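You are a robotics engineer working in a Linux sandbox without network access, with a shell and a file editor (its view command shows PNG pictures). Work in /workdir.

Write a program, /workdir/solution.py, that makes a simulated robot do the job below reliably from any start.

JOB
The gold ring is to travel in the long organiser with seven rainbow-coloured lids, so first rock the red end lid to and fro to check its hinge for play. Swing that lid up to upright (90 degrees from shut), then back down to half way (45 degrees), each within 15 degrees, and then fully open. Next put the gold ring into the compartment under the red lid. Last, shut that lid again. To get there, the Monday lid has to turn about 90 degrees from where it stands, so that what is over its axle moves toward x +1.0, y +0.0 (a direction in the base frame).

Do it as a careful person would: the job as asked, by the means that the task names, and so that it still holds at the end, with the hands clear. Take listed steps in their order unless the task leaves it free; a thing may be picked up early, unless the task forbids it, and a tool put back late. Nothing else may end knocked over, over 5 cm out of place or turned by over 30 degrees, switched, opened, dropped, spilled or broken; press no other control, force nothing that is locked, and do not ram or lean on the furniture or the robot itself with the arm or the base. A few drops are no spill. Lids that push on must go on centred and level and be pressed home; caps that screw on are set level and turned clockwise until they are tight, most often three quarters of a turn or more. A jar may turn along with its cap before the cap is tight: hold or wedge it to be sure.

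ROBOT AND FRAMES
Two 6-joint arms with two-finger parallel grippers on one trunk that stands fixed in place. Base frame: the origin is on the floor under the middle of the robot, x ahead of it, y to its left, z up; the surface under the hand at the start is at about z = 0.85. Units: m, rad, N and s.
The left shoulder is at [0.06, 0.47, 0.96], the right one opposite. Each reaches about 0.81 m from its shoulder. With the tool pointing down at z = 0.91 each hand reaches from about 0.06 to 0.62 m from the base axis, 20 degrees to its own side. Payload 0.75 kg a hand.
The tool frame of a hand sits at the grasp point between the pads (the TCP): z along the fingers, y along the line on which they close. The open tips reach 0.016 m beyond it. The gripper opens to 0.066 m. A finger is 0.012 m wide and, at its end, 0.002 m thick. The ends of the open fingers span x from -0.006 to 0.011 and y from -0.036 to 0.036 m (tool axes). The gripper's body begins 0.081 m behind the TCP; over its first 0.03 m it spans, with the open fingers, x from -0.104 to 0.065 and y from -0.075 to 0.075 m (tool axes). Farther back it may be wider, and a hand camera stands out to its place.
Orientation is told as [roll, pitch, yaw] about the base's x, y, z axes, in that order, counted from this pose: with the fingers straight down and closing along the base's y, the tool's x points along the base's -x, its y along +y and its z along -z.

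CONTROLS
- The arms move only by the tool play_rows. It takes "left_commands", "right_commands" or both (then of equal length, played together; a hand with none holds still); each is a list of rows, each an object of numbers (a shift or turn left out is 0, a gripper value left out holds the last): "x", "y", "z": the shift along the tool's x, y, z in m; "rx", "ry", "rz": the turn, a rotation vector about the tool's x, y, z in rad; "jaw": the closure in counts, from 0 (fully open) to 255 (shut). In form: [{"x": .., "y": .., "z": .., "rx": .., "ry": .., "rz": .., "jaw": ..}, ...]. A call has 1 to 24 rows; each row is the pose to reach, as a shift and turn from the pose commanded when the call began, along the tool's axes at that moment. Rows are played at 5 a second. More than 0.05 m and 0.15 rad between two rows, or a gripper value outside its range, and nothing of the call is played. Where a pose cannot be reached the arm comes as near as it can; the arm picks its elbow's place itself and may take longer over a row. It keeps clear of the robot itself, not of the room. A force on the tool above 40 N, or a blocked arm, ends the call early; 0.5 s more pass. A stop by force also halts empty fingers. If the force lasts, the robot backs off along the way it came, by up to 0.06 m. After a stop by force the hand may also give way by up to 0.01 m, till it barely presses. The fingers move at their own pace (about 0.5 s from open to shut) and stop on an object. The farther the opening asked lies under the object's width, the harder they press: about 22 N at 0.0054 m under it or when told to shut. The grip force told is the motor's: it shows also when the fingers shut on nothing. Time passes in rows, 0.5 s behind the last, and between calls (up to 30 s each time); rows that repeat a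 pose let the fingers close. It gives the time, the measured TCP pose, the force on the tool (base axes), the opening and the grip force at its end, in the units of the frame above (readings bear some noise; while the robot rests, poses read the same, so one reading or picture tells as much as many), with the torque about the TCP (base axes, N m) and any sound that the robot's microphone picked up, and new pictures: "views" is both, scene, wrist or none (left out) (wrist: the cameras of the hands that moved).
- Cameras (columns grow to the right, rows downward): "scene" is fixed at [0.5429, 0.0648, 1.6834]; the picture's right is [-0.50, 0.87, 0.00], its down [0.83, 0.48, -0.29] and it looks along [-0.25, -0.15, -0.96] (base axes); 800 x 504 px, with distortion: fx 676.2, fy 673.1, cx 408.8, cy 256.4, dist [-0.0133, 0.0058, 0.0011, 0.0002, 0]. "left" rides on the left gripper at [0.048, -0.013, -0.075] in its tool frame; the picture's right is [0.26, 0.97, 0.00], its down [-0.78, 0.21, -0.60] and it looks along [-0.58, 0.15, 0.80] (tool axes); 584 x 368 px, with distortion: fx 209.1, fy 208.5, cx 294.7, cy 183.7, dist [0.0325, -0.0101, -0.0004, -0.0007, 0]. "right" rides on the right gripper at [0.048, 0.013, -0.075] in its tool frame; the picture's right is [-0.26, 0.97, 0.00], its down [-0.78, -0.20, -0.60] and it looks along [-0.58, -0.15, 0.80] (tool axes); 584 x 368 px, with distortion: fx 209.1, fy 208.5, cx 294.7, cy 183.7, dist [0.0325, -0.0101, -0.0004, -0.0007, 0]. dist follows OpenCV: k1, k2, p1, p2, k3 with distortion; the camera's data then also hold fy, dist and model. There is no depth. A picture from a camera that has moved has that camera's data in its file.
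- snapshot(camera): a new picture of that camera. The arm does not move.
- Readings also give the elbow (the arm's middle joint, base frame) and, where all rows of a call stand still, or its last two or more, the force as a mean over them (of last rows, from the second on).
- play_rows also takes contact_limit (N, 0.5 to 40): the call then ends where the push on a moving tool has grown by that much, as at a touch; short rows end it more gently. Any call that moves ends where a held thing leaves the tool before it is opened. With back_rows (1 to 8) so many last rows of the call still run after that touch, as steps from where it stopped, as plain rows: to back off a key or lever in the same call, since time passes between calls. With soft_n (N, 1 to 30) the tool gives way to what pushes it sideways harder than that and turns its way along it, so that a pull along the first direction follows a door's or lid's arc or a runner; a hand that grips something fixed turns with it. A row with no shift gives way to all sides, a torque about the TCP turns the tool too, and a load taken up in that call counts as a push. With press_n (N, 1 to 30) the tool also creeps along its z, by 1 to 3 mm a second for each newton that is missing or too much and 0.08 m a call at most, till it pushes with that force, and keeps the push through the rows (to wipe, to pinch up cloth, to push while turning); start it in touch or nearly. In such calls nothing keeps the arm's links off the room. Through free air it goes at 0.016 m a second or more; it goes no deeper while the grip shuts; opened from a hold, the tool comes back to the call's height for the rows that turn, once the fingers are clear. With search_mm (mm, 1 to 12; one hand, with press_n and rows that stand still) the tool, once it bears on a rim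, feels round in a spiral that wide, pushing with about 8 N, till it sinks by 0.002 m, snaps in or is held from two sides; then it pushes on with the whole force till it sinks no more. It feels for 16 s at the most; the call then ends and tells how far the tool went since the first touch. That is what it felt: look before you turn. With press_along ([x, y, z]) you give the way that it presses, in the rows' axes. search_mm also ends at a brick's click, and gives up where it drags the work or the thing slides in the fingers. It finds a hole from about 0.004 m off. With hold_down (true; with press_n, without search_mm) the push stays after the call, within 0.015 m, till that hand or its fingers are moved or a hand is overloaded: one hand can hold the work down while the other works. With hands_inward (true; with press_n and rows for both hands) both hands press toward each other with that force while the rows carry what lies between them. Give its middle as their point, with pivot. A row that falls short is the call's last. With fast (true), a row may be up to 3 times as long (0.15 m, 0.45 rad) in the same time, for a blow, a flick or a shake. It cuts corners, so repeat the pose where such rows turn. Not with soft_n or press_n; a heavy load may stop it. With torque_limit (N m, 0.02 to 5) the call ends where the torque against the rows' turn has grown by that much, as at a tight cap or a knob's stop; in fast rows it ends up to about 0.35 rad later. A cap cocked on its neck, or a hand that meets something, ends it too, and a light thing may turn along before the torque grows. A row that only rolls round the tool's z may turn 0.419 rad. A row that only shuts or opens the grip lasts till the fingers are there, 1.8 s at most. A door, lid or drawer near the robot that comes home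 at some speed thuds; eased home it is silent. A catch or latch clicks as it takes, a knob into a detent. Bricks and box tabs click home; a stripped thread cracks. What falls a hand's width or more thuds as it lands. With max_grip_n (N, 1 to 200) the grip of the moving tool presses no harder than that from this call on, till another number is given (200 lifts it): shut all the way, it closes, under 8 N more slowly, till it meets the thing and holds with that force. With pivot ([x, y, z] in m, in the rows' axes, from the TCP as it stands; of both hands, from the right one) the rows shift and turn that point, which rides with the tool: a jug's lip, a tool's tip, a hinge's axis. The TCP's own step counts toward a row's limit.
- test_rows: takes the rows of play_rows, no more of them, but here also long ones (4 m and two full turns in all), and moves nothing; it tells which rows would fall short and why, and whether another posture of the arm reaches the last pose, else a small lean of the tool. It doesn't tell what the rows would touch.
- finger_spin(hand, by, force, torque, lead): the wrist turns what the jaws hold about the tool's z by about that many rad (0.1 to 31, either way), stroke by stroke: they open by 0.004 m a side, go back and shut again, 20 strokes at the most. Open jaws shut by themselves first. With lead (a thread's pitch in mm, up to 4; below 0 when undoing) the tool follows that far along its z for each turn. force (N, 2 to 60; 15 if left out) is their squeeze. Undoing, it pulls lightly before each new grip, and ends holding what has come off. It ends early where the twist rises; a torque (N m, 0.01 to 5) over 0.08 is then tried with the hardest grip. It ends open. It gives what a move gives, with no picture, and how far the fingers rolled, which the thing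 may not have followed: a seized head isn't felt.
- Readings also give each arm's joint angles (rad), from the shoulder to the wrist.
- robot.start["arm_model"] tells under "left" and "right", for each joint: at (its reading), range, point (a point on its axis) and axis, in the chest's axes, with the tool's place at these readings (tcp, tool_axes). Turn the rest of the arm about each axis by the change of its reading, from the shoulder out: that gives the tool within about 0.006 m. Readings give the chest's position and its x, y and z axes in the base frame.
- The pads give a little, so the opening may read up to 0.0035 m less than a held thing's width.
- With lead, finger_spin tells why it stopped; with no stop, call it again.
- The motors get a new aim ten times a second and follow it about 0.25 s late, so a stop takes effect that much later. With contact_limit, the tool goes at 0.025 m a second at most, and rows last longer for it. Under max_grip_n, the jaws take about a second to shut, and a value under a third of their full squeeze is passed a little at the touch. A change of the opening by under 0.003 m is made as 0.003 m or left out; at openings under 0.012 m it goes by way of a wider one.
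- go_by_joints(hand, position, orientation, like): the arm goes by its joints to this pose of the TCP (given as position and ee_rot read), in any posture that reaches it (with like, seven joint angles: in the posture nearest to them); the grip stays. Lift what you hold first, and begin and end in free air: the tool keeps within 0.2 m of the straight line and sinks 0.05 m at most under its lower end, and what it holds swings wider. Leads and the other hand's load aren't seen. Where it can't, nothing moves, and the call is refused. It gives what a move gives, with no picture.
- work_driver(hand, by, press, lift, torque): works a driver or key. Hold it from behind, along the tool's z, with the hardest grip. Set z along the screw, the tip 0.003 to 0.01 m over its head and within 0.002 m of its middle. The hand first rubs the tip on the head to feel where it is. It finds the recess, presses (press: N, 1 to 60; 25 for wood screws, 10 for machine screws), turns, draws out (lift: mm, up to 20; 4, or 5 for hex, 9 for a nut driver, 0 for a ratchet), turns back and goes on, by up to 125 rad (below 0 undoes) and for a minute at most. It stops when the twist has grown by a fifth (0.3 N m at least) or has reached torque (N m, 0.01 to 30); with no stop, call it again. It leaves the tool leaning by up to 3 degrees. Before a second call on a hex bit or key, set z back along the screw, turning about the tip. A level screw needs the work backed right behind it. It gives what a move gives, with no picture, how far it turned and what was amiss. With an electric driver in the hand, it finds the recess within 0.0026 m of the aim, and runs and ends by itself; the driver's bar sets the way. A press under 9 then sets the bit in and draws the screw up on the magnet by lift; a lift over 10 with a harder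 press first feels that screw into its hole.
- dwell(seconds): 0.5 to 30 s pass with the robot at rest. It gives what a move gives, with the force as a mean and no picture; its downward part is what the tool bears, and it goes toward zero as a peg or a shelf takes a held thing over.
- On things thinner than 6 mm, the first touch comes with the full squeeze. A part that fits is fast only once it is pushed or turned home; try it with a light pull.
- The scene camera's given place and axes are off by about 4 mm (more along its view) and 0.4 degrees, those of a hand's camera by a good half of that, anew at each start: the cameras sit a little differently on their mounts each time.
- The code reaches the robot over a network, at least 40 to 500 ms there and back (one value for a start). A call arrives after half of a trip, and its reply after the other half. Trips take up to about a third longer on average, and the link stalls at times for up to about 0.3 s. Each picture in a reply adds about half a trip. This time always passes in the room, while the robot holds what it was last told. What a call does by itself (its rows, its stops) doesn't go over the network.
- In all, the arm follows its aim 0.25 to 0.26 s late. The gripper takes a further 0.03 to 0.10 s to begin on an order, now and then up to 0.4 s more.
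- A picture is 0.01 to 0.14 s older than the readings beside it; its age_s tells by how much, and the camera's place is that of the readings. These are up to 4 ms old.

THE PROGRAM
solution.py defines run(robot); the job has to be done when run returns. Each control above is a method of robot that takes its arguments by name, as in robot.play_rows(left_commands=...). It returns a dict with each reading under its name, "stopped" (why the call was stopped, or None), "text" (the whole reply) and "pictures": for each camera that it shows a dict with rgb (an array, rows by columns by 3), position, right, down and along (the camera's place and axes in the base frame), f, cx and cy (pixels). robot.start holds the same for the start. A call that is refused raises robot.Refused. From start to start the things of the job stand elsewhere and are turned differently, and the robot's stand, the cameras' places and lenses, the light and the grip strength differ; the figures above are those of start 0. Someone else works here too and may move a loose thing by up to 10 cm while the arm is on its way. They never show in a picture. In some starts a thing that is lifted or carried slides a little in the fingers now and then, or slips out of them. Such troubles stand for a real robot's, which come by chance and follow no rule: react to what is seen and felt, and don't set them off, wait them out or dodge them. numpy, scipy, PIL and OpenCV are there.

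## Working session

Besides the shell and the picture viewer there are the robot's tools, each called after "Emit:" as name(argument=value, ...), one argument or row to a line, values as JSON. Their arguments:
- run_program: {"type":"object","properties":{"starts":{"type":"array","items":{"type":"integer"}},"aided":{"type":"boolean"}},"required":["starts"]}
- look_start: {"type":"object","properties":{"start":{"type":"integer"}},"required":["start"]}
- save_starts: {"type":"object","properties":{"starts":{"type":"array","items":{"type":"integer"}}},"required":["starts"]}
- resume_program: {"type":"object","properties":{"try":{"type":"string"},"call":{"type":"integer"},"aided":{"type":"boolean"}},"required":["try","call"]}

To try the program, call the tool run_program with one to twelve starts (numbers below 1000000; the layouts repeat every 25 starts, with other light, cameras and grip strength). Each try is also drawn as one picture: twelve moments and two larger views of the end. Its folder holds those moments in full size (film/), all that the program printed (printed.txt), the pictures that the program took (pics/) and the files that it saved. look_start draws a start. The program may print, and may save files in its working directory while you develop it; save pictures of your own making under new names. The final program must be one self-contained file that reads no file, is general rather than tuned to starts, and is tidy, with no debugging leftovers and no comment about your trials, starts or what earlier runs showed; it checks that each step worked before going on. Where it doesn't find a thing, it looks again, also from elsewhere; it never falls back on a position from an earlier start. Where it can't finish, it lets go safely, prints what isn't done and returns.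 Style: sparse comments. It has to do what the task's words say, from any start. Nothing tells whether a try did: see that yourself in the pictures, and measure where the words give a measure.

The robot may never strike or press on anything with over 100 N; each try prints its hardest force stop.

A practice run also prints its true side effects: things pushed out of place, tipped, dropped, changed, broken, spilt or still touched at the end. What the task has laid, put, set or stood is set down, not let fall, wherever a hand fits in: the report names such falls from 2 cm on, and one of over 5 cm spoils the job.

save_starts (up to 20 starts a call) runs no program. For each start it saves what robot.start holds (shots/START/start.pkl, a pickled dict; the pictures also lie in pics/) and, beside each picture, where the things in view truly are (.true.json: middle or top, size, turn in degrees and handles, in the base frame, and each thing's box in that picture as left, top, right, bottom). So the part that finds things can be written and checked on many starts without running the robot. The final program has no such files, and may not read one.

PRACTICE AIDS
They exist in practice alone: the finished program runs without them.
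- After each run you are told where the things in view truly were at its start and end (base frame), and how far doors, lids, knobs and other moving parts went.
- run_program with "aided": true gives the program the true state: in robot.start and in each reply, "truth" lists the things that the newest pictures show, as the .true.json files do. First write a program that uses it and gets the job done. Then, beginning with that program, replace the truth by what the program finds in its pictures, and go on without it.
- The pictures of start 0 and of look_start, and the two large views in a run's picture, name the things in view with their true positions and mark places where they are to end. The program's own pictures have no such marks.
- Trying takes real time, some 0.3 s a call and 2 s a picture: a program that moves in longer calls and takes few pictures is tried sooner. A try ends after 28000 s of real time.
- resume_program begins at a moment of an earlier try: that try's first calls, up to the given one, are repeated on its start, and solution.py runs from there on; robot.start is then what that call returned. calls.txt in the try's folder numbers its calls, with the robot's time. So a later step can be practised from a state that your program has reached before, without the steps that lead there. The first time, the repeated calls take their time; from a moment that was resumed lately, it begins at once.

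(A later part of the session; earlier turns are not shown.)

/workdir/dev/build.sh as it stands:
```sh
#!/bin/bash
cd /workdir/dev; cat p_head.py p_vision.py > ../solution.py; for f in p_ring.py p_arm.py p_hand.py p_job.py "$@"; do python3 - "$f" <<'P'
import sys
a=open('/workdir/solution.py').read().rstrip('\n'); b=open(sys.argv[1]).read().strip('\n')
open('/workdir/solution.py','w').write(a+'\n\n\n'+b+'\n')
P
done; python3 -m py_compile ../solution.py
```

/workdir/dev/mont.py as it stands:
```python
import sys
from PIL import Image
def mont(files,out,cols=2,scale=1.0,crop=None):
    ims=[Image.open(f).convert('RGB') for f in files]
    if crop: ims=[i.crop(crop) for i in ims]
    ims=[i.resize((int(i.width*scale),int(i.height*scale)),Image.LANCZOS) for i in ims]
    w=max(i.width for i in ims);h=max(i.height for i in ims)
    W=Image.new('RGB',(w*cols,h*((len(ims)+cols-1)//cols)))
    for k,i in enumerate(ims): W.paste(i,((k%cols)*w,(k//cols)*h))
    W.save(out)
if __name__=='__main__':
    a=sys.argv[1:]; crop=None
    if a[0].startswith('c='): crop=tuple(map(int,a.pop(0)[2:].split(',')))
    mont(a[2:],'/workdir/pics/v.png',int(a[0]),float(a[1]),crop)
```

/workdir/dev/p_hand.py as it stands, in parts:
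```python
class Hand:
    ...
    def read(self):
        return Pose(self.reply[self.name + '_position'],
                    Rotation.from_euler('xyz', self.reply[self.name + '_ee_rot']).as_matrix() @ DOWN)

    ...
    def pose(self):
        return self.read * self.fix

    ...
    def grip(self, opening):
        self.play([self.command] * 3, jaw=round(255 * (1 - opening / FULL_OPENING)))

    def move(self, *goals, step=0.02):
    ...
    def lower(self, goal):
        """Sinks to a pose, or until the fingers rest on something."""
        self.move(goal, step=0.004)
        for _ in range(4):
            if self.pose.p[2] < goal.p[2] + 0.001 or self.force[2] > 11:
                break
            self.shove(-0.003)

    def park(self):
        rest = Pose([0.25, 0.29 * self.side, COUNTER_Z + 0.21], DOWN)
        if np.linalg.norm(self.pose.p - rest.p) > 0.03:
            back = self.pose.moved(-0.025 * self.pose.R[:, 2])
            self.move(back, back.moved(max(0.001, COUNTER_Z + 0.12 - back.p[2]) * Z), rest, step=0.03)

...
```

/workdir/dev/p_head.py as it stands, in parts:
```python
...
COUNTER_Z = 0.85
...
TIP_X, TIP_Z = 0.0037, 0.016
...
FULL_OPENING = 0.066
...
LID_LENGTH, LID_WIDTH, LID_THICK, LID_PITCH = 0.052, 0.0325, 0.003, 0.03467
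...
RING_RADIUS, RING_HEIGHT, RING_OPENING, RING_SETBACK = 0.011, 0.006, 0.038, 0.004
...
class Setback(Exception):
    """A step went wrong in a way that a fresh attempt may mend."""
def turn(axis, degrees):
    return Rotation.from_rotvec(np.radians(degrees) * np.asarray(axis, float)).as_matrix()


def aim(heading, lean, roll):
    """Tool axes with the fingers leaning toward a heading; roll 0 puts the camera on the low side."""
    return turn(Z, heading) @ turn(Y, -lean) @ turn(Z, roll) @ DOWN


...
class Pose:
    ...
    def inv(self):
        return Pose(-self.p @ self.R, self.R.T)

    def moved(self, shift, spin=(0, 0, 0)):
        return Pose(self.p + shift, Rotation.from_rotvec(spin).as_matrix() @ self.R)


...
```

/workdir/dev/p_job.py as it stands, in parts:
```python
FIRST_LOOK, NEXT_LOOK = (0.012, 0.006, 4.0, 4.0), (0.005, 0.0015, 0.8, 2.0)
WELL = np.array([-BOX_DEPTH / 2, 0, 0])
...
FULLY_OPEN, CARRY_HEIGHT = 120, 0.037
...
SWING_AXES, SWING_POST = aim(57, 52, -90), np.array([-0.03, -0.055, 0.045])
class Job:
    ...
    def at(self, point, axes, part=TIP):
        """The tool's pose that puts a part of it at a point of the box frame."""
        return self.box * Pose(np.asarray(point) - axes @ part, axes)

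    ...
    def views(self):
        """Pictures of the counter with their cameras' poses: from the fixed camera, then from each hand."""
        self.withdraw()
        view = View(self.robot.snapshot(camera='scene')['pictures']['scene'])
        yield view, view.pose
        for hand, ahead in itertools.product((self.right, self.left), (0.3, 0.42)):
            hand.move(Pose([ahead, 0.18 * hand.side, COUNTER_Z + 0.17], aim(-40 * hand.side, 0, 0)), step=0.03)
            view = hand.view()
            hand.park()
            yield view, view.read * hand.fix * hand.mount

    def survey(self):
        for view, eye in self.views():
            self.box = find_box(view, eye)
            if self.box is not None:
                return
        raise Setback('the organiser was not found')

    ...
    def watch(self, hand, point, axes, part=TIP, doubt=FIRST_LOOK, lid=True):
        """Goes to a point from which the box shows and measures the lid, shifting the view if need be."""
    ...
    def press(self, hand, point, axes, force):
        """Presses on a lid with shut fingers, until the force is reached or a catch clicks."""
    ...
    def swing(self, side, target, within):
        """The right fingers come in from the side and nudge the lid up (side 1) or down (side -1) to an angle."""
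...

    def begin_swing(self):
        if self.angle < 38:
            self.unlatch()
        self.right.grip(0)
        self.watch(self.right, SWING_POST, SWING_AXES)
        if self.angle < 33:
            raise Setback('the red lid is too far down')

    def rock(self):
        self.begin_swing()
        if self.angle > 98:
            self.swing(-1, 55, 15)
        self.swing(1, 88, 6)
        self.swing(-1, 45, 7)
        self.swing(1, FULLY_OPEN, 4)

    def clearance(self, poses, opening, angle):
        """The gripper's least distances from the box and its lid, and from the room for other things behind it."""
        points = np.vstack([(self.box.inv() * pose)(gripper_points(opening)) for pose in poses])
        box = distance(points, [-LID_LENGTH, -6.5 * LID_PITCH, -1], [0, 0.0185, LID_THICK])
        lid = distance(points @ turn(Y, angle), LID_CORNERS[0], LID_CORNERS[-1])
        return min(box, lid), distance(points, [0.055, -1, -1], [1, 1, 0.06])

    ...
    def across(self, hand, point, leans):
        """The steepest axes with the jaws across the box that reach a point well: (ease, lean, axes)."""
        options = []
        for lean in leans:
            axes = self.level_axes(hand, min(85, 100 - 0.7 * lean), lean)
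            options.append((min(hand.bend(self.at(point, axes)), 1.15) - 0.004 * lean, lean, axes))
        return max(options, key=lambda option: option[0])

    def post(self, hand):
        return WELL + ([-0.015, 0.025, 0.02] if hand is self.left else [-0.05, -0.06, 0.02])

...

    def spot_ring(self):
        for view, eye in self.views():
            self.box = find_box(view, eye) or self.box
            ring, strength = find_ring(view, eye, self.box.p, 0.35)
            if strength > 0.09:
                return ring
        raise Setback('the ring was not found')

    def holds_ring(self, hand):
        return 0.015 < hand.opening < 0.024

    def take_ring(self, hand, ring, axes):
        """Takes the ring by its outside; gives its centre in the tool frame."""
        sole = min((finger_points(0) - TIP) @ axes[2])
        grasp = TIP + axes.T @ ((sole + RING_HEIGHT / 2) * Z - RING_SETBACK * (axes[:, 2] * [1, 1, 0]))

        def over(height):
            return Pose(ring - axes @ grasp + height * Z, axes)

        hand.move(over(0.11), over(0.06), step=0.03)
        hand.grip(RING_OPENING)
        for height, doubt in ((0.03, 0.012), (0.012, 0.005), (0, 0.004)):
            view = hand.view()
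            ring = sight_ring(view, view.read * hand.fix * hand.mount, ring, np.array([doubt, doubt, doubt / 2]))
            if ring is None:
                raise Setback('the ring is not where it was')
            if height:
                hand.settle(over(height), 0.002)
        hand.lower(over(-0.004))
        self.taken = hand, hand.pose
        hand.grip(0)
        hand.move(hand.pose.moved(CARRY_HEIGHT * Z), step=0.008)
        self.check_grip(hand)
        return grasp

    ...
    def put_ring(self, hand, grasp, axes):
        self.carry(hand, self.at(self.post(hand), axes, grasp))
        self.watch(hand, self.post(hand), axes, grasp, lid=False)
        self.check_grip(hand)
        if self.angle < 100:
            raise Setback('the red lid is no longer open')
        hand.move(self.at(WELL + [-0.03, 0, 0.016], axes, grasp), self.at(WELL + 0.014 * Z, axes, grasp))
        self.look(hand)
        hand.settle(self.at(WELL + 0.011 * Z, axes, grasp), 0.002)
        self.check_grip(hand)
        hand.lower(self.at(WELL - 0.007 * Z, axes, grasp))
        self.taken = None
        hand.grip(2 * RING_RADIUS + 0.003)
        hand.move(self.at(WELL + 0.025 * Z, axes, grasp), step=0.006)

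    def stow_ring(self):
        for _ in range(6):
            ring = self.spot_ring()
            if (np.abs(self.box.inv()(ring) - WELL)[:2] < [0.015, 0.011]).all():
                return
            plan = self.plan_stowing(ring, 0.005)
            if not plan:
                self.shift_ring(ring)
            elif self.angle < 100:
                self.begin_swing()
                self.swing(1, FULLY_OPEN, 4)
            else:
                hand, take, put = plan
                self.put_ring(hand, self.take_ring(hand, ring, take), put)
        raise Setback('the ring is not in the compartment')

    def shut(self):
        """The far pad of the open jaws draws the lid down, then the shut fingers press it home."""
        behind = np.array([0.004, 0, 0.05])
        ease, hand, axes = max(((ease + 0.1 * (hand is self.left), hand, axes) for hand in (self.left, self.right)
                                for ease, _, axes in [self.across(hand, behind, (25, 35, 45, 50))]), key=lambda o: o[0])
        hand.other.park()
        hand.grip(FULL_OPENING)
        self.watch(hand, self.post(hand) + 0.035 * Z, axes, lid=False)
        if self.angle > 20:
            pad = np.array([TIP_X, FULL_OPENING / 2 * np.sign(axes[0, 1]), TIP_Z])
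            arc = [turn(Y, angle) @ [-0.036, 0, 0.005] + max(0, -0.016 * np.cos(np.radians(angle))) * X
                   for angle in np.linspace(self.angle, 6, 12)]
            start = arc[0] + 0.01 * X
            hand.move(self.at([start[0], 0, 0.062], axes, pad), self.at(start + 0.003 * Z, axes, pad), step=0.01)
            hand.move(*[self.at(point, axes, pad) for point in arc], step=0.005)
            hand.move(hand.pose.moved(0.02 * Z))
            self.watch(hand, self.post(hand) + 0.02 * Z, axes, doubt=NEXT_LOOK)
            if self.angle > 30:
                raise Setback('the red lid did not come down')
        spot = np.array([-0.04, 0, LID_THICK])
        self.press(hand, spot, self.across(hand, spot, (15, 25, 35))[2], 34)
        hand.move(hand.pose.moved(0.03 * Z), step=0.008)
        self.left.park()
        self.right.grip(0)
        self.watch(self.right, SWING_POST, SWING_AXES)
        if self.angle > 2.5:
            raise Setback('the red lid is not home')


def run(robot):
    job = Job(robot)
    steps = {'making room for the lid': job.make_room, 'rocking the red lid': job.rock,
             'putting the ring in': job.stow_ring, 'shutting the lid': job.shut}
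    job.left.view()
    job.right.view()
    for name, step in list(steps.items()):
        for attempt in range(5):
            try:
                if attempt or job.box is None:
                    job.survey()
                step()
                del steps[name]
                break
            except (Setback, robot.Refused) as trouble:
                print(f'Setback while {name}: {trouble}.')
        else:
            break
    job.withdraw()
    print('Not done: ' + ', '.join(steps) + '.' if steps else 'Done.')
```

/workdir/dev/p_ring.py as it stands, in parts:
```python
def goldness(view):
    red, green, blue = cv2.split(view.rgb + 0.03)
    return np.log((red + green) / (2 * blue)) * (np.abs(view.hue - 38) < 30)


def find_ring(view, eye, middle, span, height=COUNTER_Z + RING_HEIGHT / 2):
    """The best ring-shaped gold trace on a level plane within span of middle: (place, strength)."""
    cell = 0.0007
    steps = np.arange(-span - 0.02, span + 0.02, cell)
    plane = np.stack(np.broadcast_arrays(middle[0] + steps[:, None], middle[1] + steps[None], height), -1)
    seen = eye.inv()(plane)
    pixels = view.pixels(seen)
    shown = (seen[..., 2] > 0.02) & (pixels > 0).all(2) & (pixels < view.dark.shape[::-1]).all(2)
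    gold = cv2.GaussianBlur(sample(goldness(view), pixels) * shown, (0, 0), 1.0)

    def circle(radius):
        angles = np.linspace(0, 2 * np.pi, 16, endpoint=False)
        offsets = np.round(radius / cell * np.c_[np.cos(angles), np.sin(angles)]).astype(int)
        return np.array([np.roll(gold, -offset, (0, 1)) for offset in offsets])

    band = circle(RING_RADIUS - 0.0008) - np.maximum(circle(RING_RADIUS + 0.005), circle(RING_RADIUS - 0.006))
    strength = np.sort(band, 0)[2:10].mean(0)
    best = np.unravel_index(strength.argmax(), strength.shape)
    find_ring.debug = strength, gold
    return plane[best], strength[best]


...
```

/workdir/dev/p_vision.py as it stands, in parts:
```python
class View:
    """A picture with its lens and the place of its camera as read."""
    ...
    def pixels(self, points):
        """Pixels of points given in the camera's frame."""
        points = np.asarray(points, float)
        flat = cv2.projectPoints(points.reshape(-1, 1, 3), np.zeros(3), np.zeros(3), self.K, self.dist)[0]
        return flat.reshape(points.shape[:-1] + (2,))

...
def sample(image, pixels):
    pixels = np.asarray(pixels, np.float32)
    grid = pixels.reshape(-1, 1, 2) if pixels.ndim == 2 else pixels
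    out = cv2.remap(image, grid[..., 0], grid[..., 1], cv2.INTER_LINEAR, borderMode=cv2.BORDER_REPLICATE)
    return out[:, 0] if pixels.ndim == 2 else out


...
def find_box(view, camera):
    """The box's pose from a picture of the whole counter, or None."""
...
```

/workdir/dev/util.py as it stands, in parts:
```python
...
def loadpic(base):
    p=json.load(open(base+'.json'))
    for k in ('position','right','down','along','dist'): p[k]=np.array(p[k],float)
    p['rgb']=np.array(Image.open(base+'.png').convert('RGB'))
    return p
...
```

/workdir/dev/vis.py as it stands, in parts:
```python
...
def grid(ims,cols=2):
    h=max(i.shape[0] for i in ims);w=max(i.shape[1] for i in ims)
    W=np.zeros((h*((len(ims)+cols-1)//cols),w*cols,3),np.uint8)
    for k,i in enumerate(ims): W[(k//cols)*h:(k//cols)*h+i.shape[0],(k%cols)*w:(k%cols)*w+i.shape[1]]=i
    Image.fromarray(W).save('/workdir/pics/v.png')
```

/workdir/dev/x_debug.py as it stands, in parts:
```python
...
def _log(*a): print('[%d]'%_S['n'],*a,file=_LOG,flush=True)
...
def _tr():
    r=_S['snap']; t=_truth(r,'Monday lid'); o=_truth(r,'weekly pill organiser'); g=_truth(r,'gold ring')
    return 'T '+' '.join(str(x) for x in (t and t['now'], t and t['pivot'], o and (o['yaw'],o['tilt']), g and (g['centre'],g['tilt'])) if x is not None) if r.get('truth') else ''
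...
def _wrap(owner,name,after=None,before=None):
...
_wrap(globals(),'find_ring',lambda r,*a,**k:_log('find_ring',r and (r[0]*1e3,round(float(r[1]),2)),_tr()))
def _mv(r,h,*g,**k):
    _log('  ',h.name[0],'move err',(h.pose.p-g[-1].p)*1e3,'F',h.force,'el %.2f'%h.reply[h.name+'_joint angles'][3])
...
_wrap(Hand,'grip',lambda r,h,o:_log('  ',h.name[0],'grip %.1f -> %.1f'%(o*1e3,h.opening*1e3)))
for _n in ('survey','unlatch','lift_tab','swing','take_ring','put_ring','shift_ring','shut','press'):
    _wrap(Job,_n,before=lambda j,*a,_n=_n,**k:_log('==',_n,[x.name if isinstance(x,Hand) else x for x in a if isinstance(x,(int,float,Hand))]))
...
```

View /workdir/runs/023_start122/film.png

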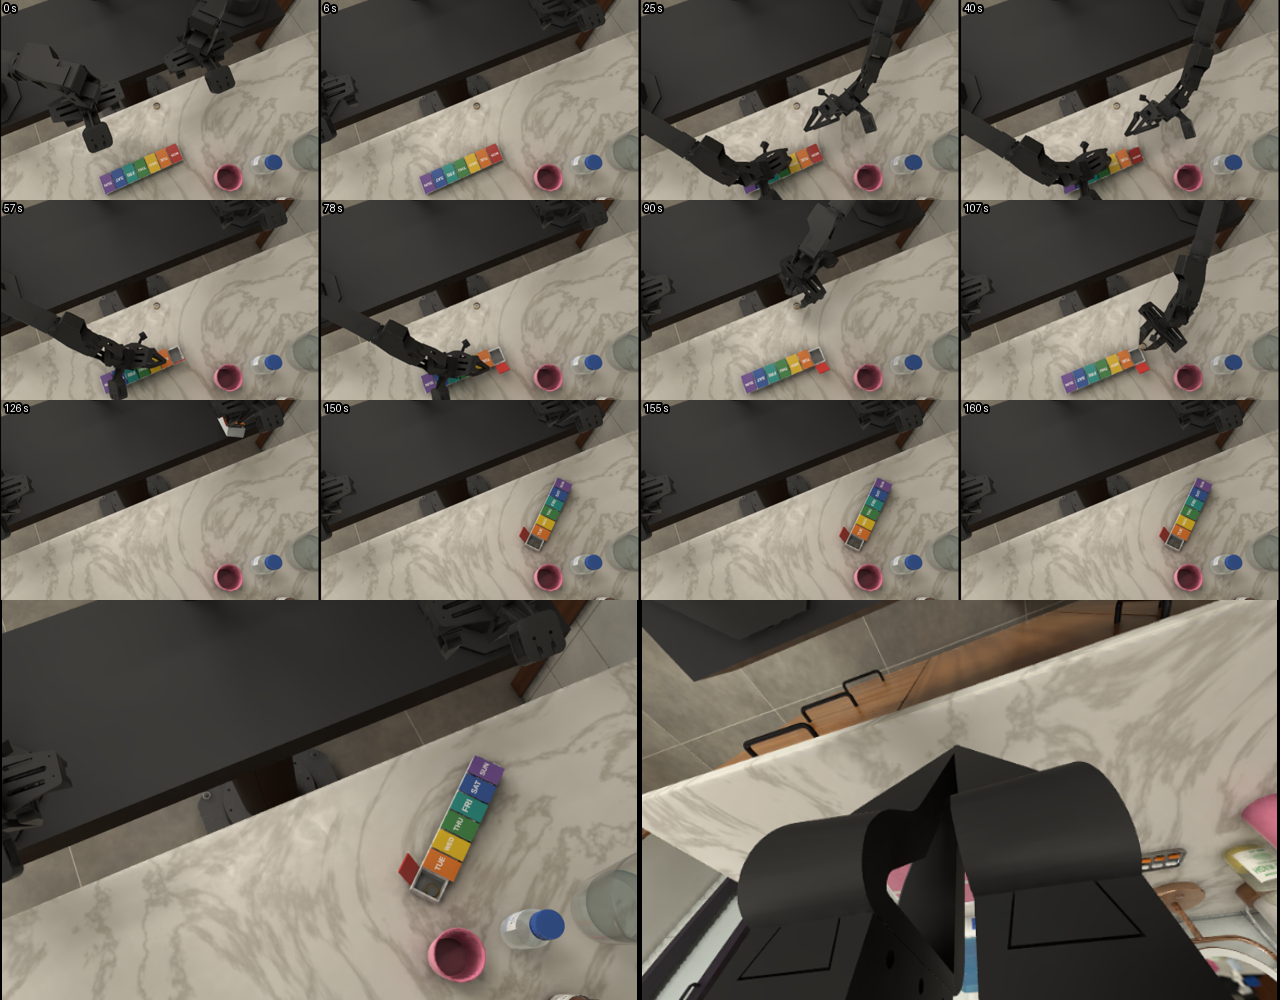

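```bash
cd /workdir; ls runs/023_start116/pics | head -60 | tr '\n' ' '; cat runs/023_start116/pics/$(ls runs/023_start116/pics | grep scene.json | head -1); sed -n 1,30p dev/util.py
```

```text
000_left.json 000_left.png 000_right.json 000_right.png 000_scene.json 000_scene.png 001_left.json 001_left.png 002_right.json 002_right.png 006_scene.json 006_scene.png 007_scene.json 007_scene.png 010_right.json 010_right.png 022_left.json 022_left.png 025_left.json 025_left.png 044_left.json 044_left.png 050_right.json 050_right.png 052_right.json 052_right.png 060_right.json 060_right.png 067_right.json 067_right.png 075_right.json 075_right.png 078_scene.json 078_scene.png 083_left.json 083_left.png 085_left.json 085_left.png 087_left.json 087_left.png 095_left.json 095_left.png 097_left.json 097_left.png 111_scene.json 111_scene.png 113_right.json 113_right.png 117_right.json 117_right.png 120_left.json 120_left.png 124_left.json 124_left.png 126_scene.json 126_scene.png 127_scene.json 127_scene.png 129_right.json 129_right.png {"position": [0.5561, -0.0186, 1.672], "right": [0.023, 0.9997, 0.0], "down": [0.9533, -0.0219, -0.3011], "along": [-0.301, 0.0069, -0.9536], "f": 676.2, "cx": 408.8, "cy": 256.4, "fy": 673.1, "dist": [-0.0133, 0.0058, 0.0011, 0.0002, 0], "model": "radial", "age_s": 0.095}import json,pickle,numpy as np,cv2
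from PIL import Image
np.set_printoptions(precision=4, suppress=True, linewidth=160)
def loadpic(base):
    p=json.load(open(base+'.json'))
    for k in ('position','right','down','along','dist'): p[k]=np.array(p[k],float)
    p['rgb']=np.array(Image.open(base+'.png').convert('RGB'))
    return p
def true(s): return {x['name']:x for x in json.load(open(f'/workdir/shots/{s}/pics/000_scene.true.json'))['things']}
def proj(p,X):
    R=np.array([p['right'],p['down'],p['along']]); q=(np.asarray(X)-p['position'])@R.T
    x=q[...,0]/q[...,2];y=q[...,1]/q[...,2];k1,k2,p1,p2,k3=p['dist'];r=x*x+y*y;f=1+r*(k1+r*(k2+r*k3))
    return np.stack([p['f']*(x*f+2*p1*x*y+p2*(r+2*x*x))+p['cx'],p['fy']*(y*f+p1*(r+2*y*y)+2*p2*x*y)+p['cy']],-1)
```

```bash
cd /workdir; cat > dev/w1.py <<'E'
from vis import *
import glob,os
data=[]
for d in sorted(glob.glob('/workdir/runs/02[0-3]_*')):
    fs=sorted(glob.glob(d+'/pics/*scene.json')); got=[]
    for f in fs:
        p=loadpic(f[:-5]); v=View(p); b=find_box(v,v.pose)
        if b is None: continue
        c=v.pixels(v.pose.inv()(b([[-0.025,0,0.003]])))[0].astype(int)
        patch=np.s_[c[1]-5:c[1]+6,c[0]-5:c[0]+6]
        if np.median(v.sat[patch])>0.5 and np.median(np.abs((v.hue[patch]+180)%360-180))<15: continue
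        got.append((f,p,b))
    if len(got)>=2 and not d.endswith(('021_start4','021_start5','021_start6','122')):
        data.append((d[14:],[(p,(b.p,b.R)) for f,p,b in (got[0],got[1])]))
pickle.dump(data,open('/workdir/dev/wells.pkl','wb'))
ims=[]
for n,pair in data:
    for p,b in pair:
        v=View(p); c=v.pixels(v.pose.inv()(Pose(*b)([[-0.0225,0,0]])))[0].astype(int)
        im=cv2.copyMakeBorder(p['rgb'],30,30,30,30,0)[c[1]+4:c[1]+56,c[0]+4:c[0]+56]
        ims.append(cv2.resize(im,None,fx=2.4,fy=2.4,interpolation=cv2.INTER_CUBIC))
    cv2.putText(ims[-2],n.split('start')[1],(2,12),0,0.45,(0,0,255))
ims+=[ims[0]*0]*(-len(ims)%10)
cv2.imwrite('/workdir/pics/v.png',np.vstack([np.hstack(ims[i:i+10]) for i in range(0,len(ims),10)])[...,::-1])
E
cd dev; python3 w1.py
```

```text
(no output)
```

View /workdir/pics/v.png

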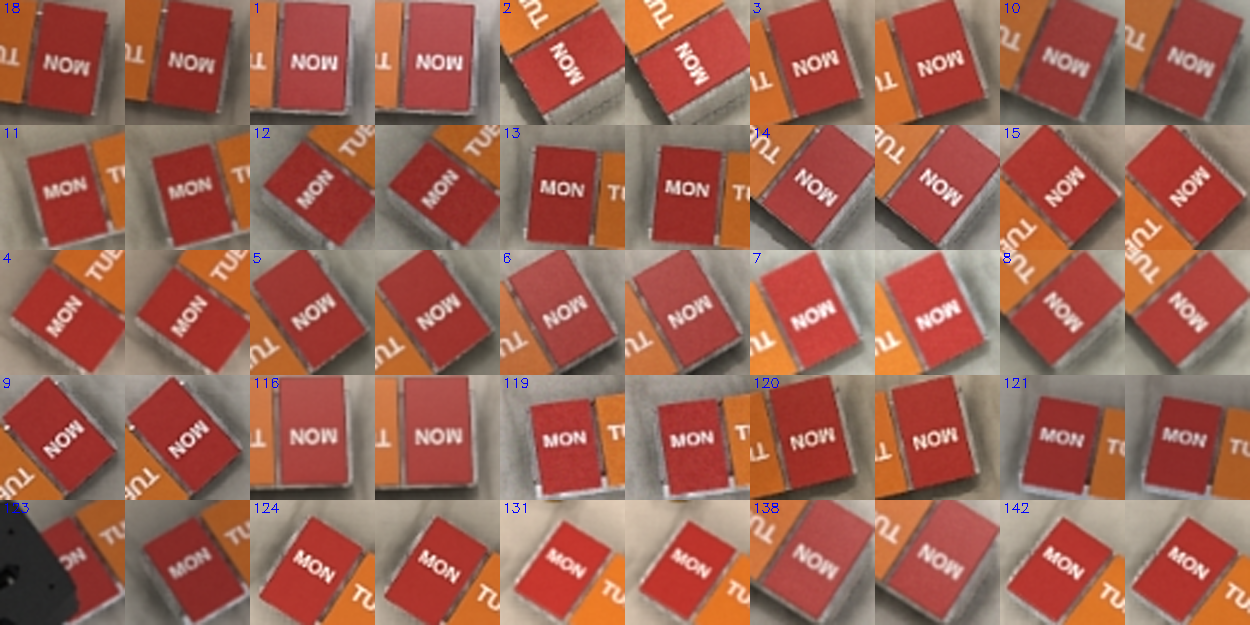

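```bash
cd /workdir/dev; python3 - <<'E'
s=open('w1.py').read()
s=s.replace("patch=np.s_[c[1]-5:c[1]+6,c[0]-5:c[0]+6]","patch=np.s_[c[1]-10:c[1]+11,c[0]-10:c[0]+11]").replace("if np.median(v.sat[patch])>0.5 and np.median(np.abs((v.hue[patch]+180)%360-180))<15: continue","if np.mean((v.sat[patch]>0.35)&(np.abs((v.hue[patch]+180)%360-180)<15))>0.25 or f.endswith('000_scene.json'): continue")
open('w1.py','w').write(s)
E
python3 w1.py
```

```text
(no output)
```

View /workdir/pics/v.png

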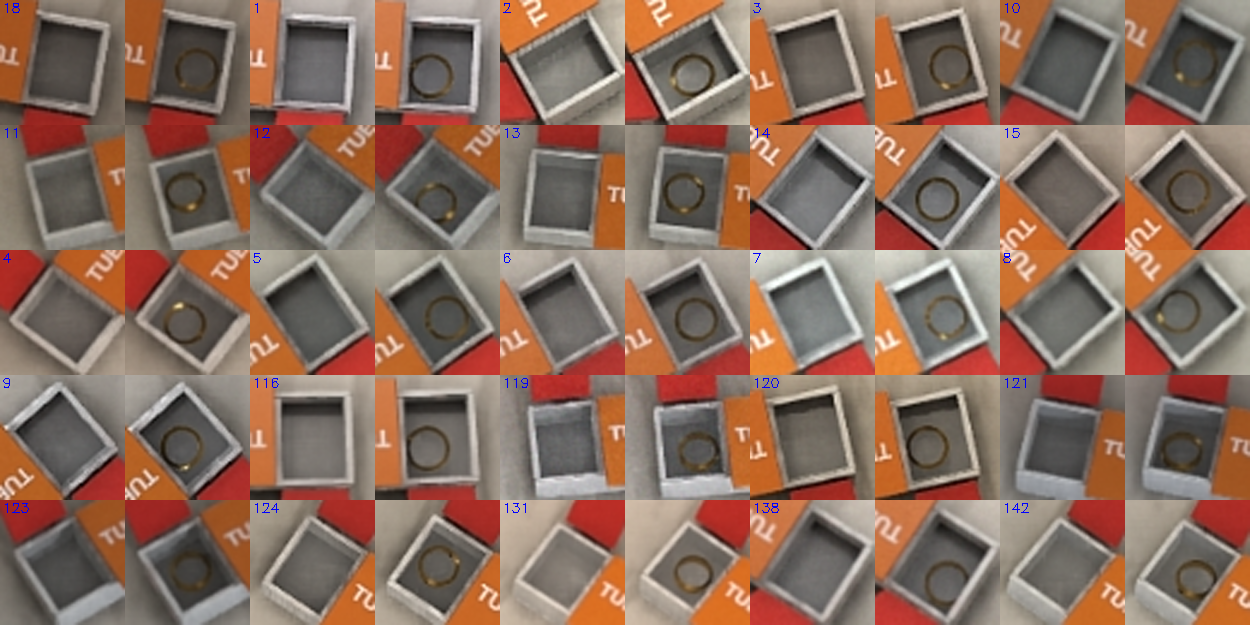

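```bash
cd /workdir/dev; cat > w2.py <<'E'
from vis import *
data=pickle.load(open('wells.pkl','rb'))
G=np.stack(np.broadcast_arrays(np.linspace(-0.04,-0.005,36)[:,None],np.linspace(-0.011,0.012,24)[None],0.0),-1).reshape(-1,3)
out=[]
for n,pair in data:
    row=[]
    for p,b in pair:
        v=View(p); b=Pose(*b)
        g=sample(goldness(v),v.pixels(v.pose.inv()(b(G))))
        r,gr,bl=cv2.split(v.rgb+0.03); g2=sample(np.log((r+gr)/(2*bl)),v.pixels(v.pose.inv()(b(G))))
        row+= [np.percentile(g,88)-np.median(g),np.percentile(g2,88)-np.percentile(g2,40),find_ring(v,v.pose,b([-.0225,0,0]),-0.008,0.856)[1]]
    out.append(row); print(n,np.round(row,3))
out=np.array(out); print(out[:,:3].max(0),out[:,3:].min(0))
E
python3 w2.py | tail -8
```

```text
023_start120 [0.    0.019 0.    0.121 0.175 0.058]
023_start121 [0.    0.007 0.    0.265 0.3   0.091]
023_start123 [0.    0.012 0.    0.226 0.263 0.1  ]
023_start124 [0.    0.007 0.    0.214 0.261 0.111]
023_start131 [0.    0.005 0.    0.183 0.228 0.08 ]
023_start138 [0.    0.041 0.    0.088 0.148 0.046]
023_start142 [0.    0.007 0.    0.219 0.259 0.088]
[0.     0.0499 0.    ] [0.0881 0.1306 0.0222]
```

```bash
cd /workdir/dev; python3 - <<'E'
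j=open('p_job.py').read()
def sub(a,b):
    global j
    assert j.count(a)==1,(a,j.count(a)); j=j.replace(a,b)
def cut(a,b,new):
    global j
    i=j.index(a); k=j.index(b,i); j=j[:i]+new+j[k:]
cut('    def rock(self):','    def clearance(','''    def rock(self):
        if self.angle > 98:
            self.draw_down(55)
        self.begin_swing()
        self.swing(1, 88, 6)
        self.swing(-1, 45, 7)

    def open_fully(self):
        self.begin_swing()
        self.swing(1, FULLY_OPEN, 4)

''')
sub('''        self.right.grip(0)
        self.watch(self.right, SWING_POST, SWING_AXES)
        if self.angle < 33:''','''        self.view_hinge()
        if self.angle < 33:''')
sub('''    def begin_swing(self):''','''    def view_hinge(self):
        self.left.park()
        self.right.grip(0)
        self.watch(self.right, SWING_POST, SWING_AXES)

    def begin_swing(self):''')
sub('''            self.begin_swing()
            self.swing(-1, 55, 12)
''','''            self.draw_down(55)
''')
cut('    def spot_ring(self):','    def holds_ring(','''    def spot_ring(self):
        """The ring's place on the counter, or None if it lies in the open compartment."""
        best, most, placed = None, 0.07, False
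        for view, eye in self.views():
            box = find_box(view, eye)
            if box is not None:
                self.box, placed = self.box if placed else box, True
                if self.angle > 100 and gold_in_compartment(view, box.inv() * eye):
                    return None
            ring, strength = find_ring(view, eye)
            if strength > most:
                best, most = ring, strength
            if most > 0.115:
                break
        if best is None:
            raise Setback('the ring was not found')
        return best

''')
sub('''        hand.lower(self.at(WELL - 0.007 * Z, axes, grasp))
        self.taken = None
        hand.grip(2 * RING_RADIUS + 0.003)
''','''        hand.move(self.at(WELL - 0.007 * Z, axes, grasp), step=0.004)
        hand.grip(2 * RING_RADIUS + 0.003)
        # Open jaws would wedge between the walls and lift the box.
        hand.grip(0.01)
        if self.holds_ring(hand):
            raise Setback('the ring stayed in the fingers')
        self.taken = None
''')
sub('''            if (np.abs(self.box.inv()(ring) - WELL)[:2] < [0.015, 0.011]).all():
                return
''','''            if ring is None:
                return
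''')
sub('''                self.begin_swing()
                self.swing(1, FULLY_OPEN, 4)
            else:''','''                self.open_fully()
            else:''')
cut('    def shut(self):','\n\ndef run(','''    def draw_down(self, target):
        """The far pad of the open jaws draws the lid down to about an angle; gives the hand that did it."""
        behind = np.array([0.004, 0, 0.05])
        ease, hand, axes = max(((ease + 0.1 * (hand is self.left), hand, axes) for hand in (self.left, self.right)
                                for ease, _, axes in [self.across(hand, behind, (25, 35, 45, 50))]), key=lambda o: o[0])
        hand.other.park()
        hand.grip(FULL_OPENING)
        self.watch(hand, self.post(hand) + 0.035 * Z, axes, lid=False)
        if self.angle > target + 14:
            pad = np.array([TIP_X, FULL_OPENING / 2 * np.sign(axes[0, 1]), TIP_Z])
            arc = [turn(Y, angle) @ [-0.036, 0, 0.005] + max(0, -0.016 * np.cos(np.radians(angle))) * X
                   for angle in np.linspace(self.angle, target, 12)]
            start = arc[0] + 0.01 * X
            hand.move(self.at([start[0], 0, 0.062], axes, pad), self.at(start + 0.003 * Z, axes, pad), step=0.01)
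            hand.move(*[self.at(point, axes, pad) for point in arc], step=0.005)
            hand.move(hand.pose.moved(0.03 * Z))
            self.watch(hand, self.post(hand) + 0.025 * Z, axes, doubt=NEXT_LOOK)
            if self.angle > target + 24:
                raise Setback('the red lid did not come down')
        return hand

    def shut(self):
        hand = self.draw_down(6)
        spot = np.array([-0.04, 0, LID_THICK])
        self.press(hand, spot, self.across(hand, spot, (15, 25, 35))[2], 34)
        hand.move(hand.pose.moved(0.03 * Z), step=0.008)
        self.view_hinge()
        if self.angle > 2.5:
            raise Setback('the red lid is not home')
''')
sub("'rocking the red lid': job.rock,\n             'putting","'rocking the red lid': job.rock,\n             'opening it fully': job.open_fully, 'putting")
sub("job.stow_ring, 'shutting the lid'","job.stow_ring, 'shutting the lid'")
open('p_job.py','w').write(j)

r=open('p_ring.py').read()
r=r.replace('''def find_ring(view, eye, middle, span, height=COUNTER_Z + RING_HEIGHT / 2):
    """The best ring-shaped gold trace on a level plane within span of middle: (place, strength)."""
    cell = 0.0007
    steps = np.arange(-span - 0.02, span + 0.02, cell)
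    plane = np.stack(np.broadcast_arrays(middle[0] + steps[:, None], middle[1] + steps[None], height), -1)
''','''def level_grid(xs, ys, z):
    return np.stack(np.broadcast_arrays(xs[:, None], ys[None], z), -1)


def gold_in_compartment(view, eye):
    opening = eye.inv()(level_grid(np.linspace(-0.04, -0.005, 36), np.linspace(-0.011, 0.012, 24), 0.0))
    gold = sample(goldness(view), view.pixels(opening))
    return np.percentile(gold, 90) - np.median(gold) > 0.05


def find_ring(view, eye):
    """The best ring-shaped gold trace on the counter within the arms' reach: (place, strength)."""
    cell = 0.0007
    plane = level_grid(np.arange(0.18, 0.72, cell), np.arange(-0.34, 0.34, cell), COUNTER_Z + RING_HEIGHT / 2)
''').replace("    find_ring.debug = strength, gold\n","")
open('p_ring.py','w').write(r)
d=open('x_debug.py').read()
d=d.replace("'put_ring',","'put_ring','draw_down',")
d=d.replace("def _mv(","_wrap(globals(),'gold_in_compartment',lambda r,*a:_log('find_ring in well?',r,_tr()))\ndef _mv(")
open('x_debug.py','w').write(d)
E
./build.sh x_debug.py; cat > w3.py <<'E'
from vis import *
import glob
for n,pair in pickle.load(open('wells.pkl','rb')):
    r=[gold_in_compartment(View(p),Pose(*b).inv()*View(p).pose) for p,b in pair]
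    if r!=[False,True]: print(n,r)
for d in ('023_start116','023_start138','022_start7'):
    fs=sorted(glob.glob(f'/workdir/runs/{d}/pics/*.json')); k=[i for i,f in enumerate(fs) if 'scene' in f]
    for f in fs[k[4 if '023' in d else 3]:][:5 if '023' in d else 2]:
        v=View(loadpic(f[:-5])); b=find_box(v,v.pose)
        print(f[14:],b and (b.p,gold_in_compartment(v,b.inv()*v.pose)),find_ring(v,v.pose))
E
python3 w3.py
```

```text
023_start116/pics/111_scene.json (array([0.5039, 0.0142, 0.874 ]), np.True_) (array([0.4845, 0.0093, 0.853 ]), np.float32(0.071492106))
023_start116/pics/113_right.json None (array([ 0.2157, -0.1419,  0.853 ]), np.float32(0.04799527))
023_start116/pics/117_right.json None (array([ 0.4551, -0.0544,  0.853 ]), np.float32(0.022848833))
023_start116/pics/120_left.json None (array([ 0.7092, -0.0292,  0.853 ]), np.float32(0.06658266))
023_start116/pics/124_left.json None (array([0.6693, 0.1451, 0.853 ]), np.float32(0.022991281))
023_start138/pics/117_scene.json (array([ 0.5594, -0.036 ,  0.874 ]), np.True_) (array([ 0.5405, -0.0313,  0.853 ]), np.float32(0.08250317))
023_start138/pics/119_right.json None (array([ 0.3158, -0.1083,  0.853 ]), np.float32(0.04198094))
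023_start138/pics/123_right.json (array([ 0.5716, -0.0539,  0.874 ]), np.True_) (array([ 0.5447, -0.0915,  0.853 ]), np.float32(0.040238246))
023_start138/pics/126_left.json None (array([0.2941, 0.0765, 0.853 ]), np.float32(0.014147401))
023_start138/pics/130_left.json None (array([ 0.5951, -0.1853,  0.853 ]), np.float32(0.013921692))
022_start7/pics/087_scene.json (array([ 0.5099, -0.024 ,  0.874 ]), np.False_) (array([ 0.3102, -0.0551,  0.853 ]), np.float32(0.08833046))
022_start7/pics/089_right.json None (array([ 0.3116, -0.0607,  0.853 ]), np.float32(0.28089437))
```

```bash
cd /workdir; python3 dev/mont.py 2 0.9 runs/023_start116/pics/{113_right,117_right,120_left,124_left}.png
```

```text
(no output)
```

View /workdir/pics/v.png

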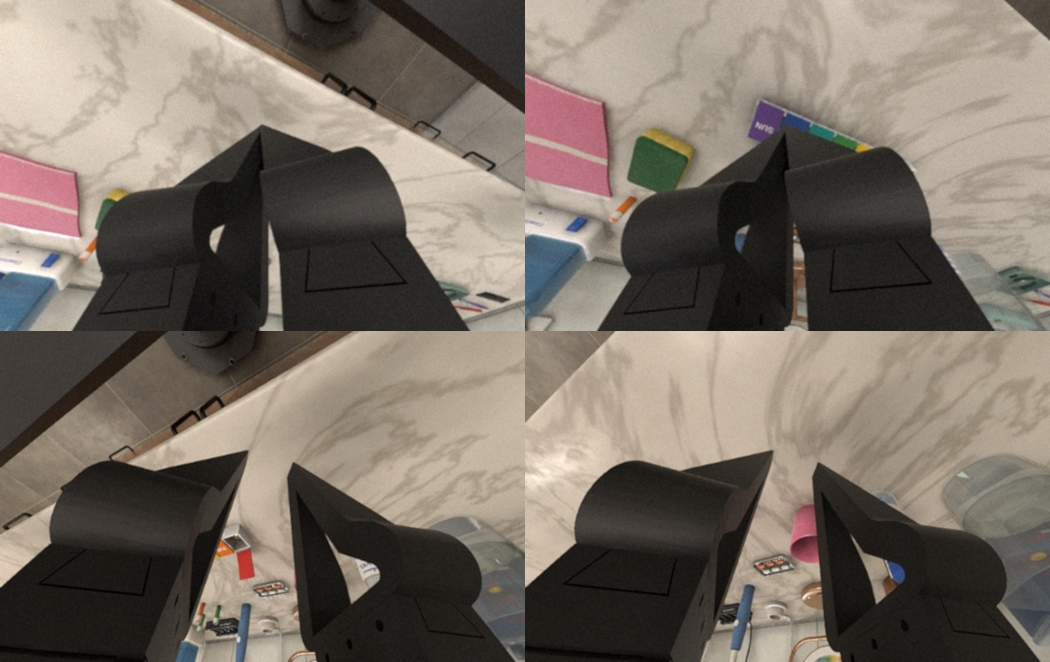

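```bash
cd /workdir/dev; python3 - <<'E'
j=open('p_job.py').read()
a=j.index("        for hand, ahead in itertools.product((self.right"); b=j.index("    def survey(self")
j=j[:a]+'''        for (ahead, lean), hand in itertools.product(((0.4, 20), (0.32, 0), (0.47, 20)), (self.right, self.left)):
            hand.grip(FULL_OPENING)
            hand.move(Pose([ahead, 0.1 * hand.side, COUNTER_Z + 0.17], aim(-25 * hand.side, lean, 0)), step=0.03)
            view = hand.view()
            hand.park()
            yield view, view.read * hand.fix * hand.mount

'''+j[b:]
open('p_job.py','w').write(j)
E
./build.sh x_debug.py
```

```text
(no output)
```

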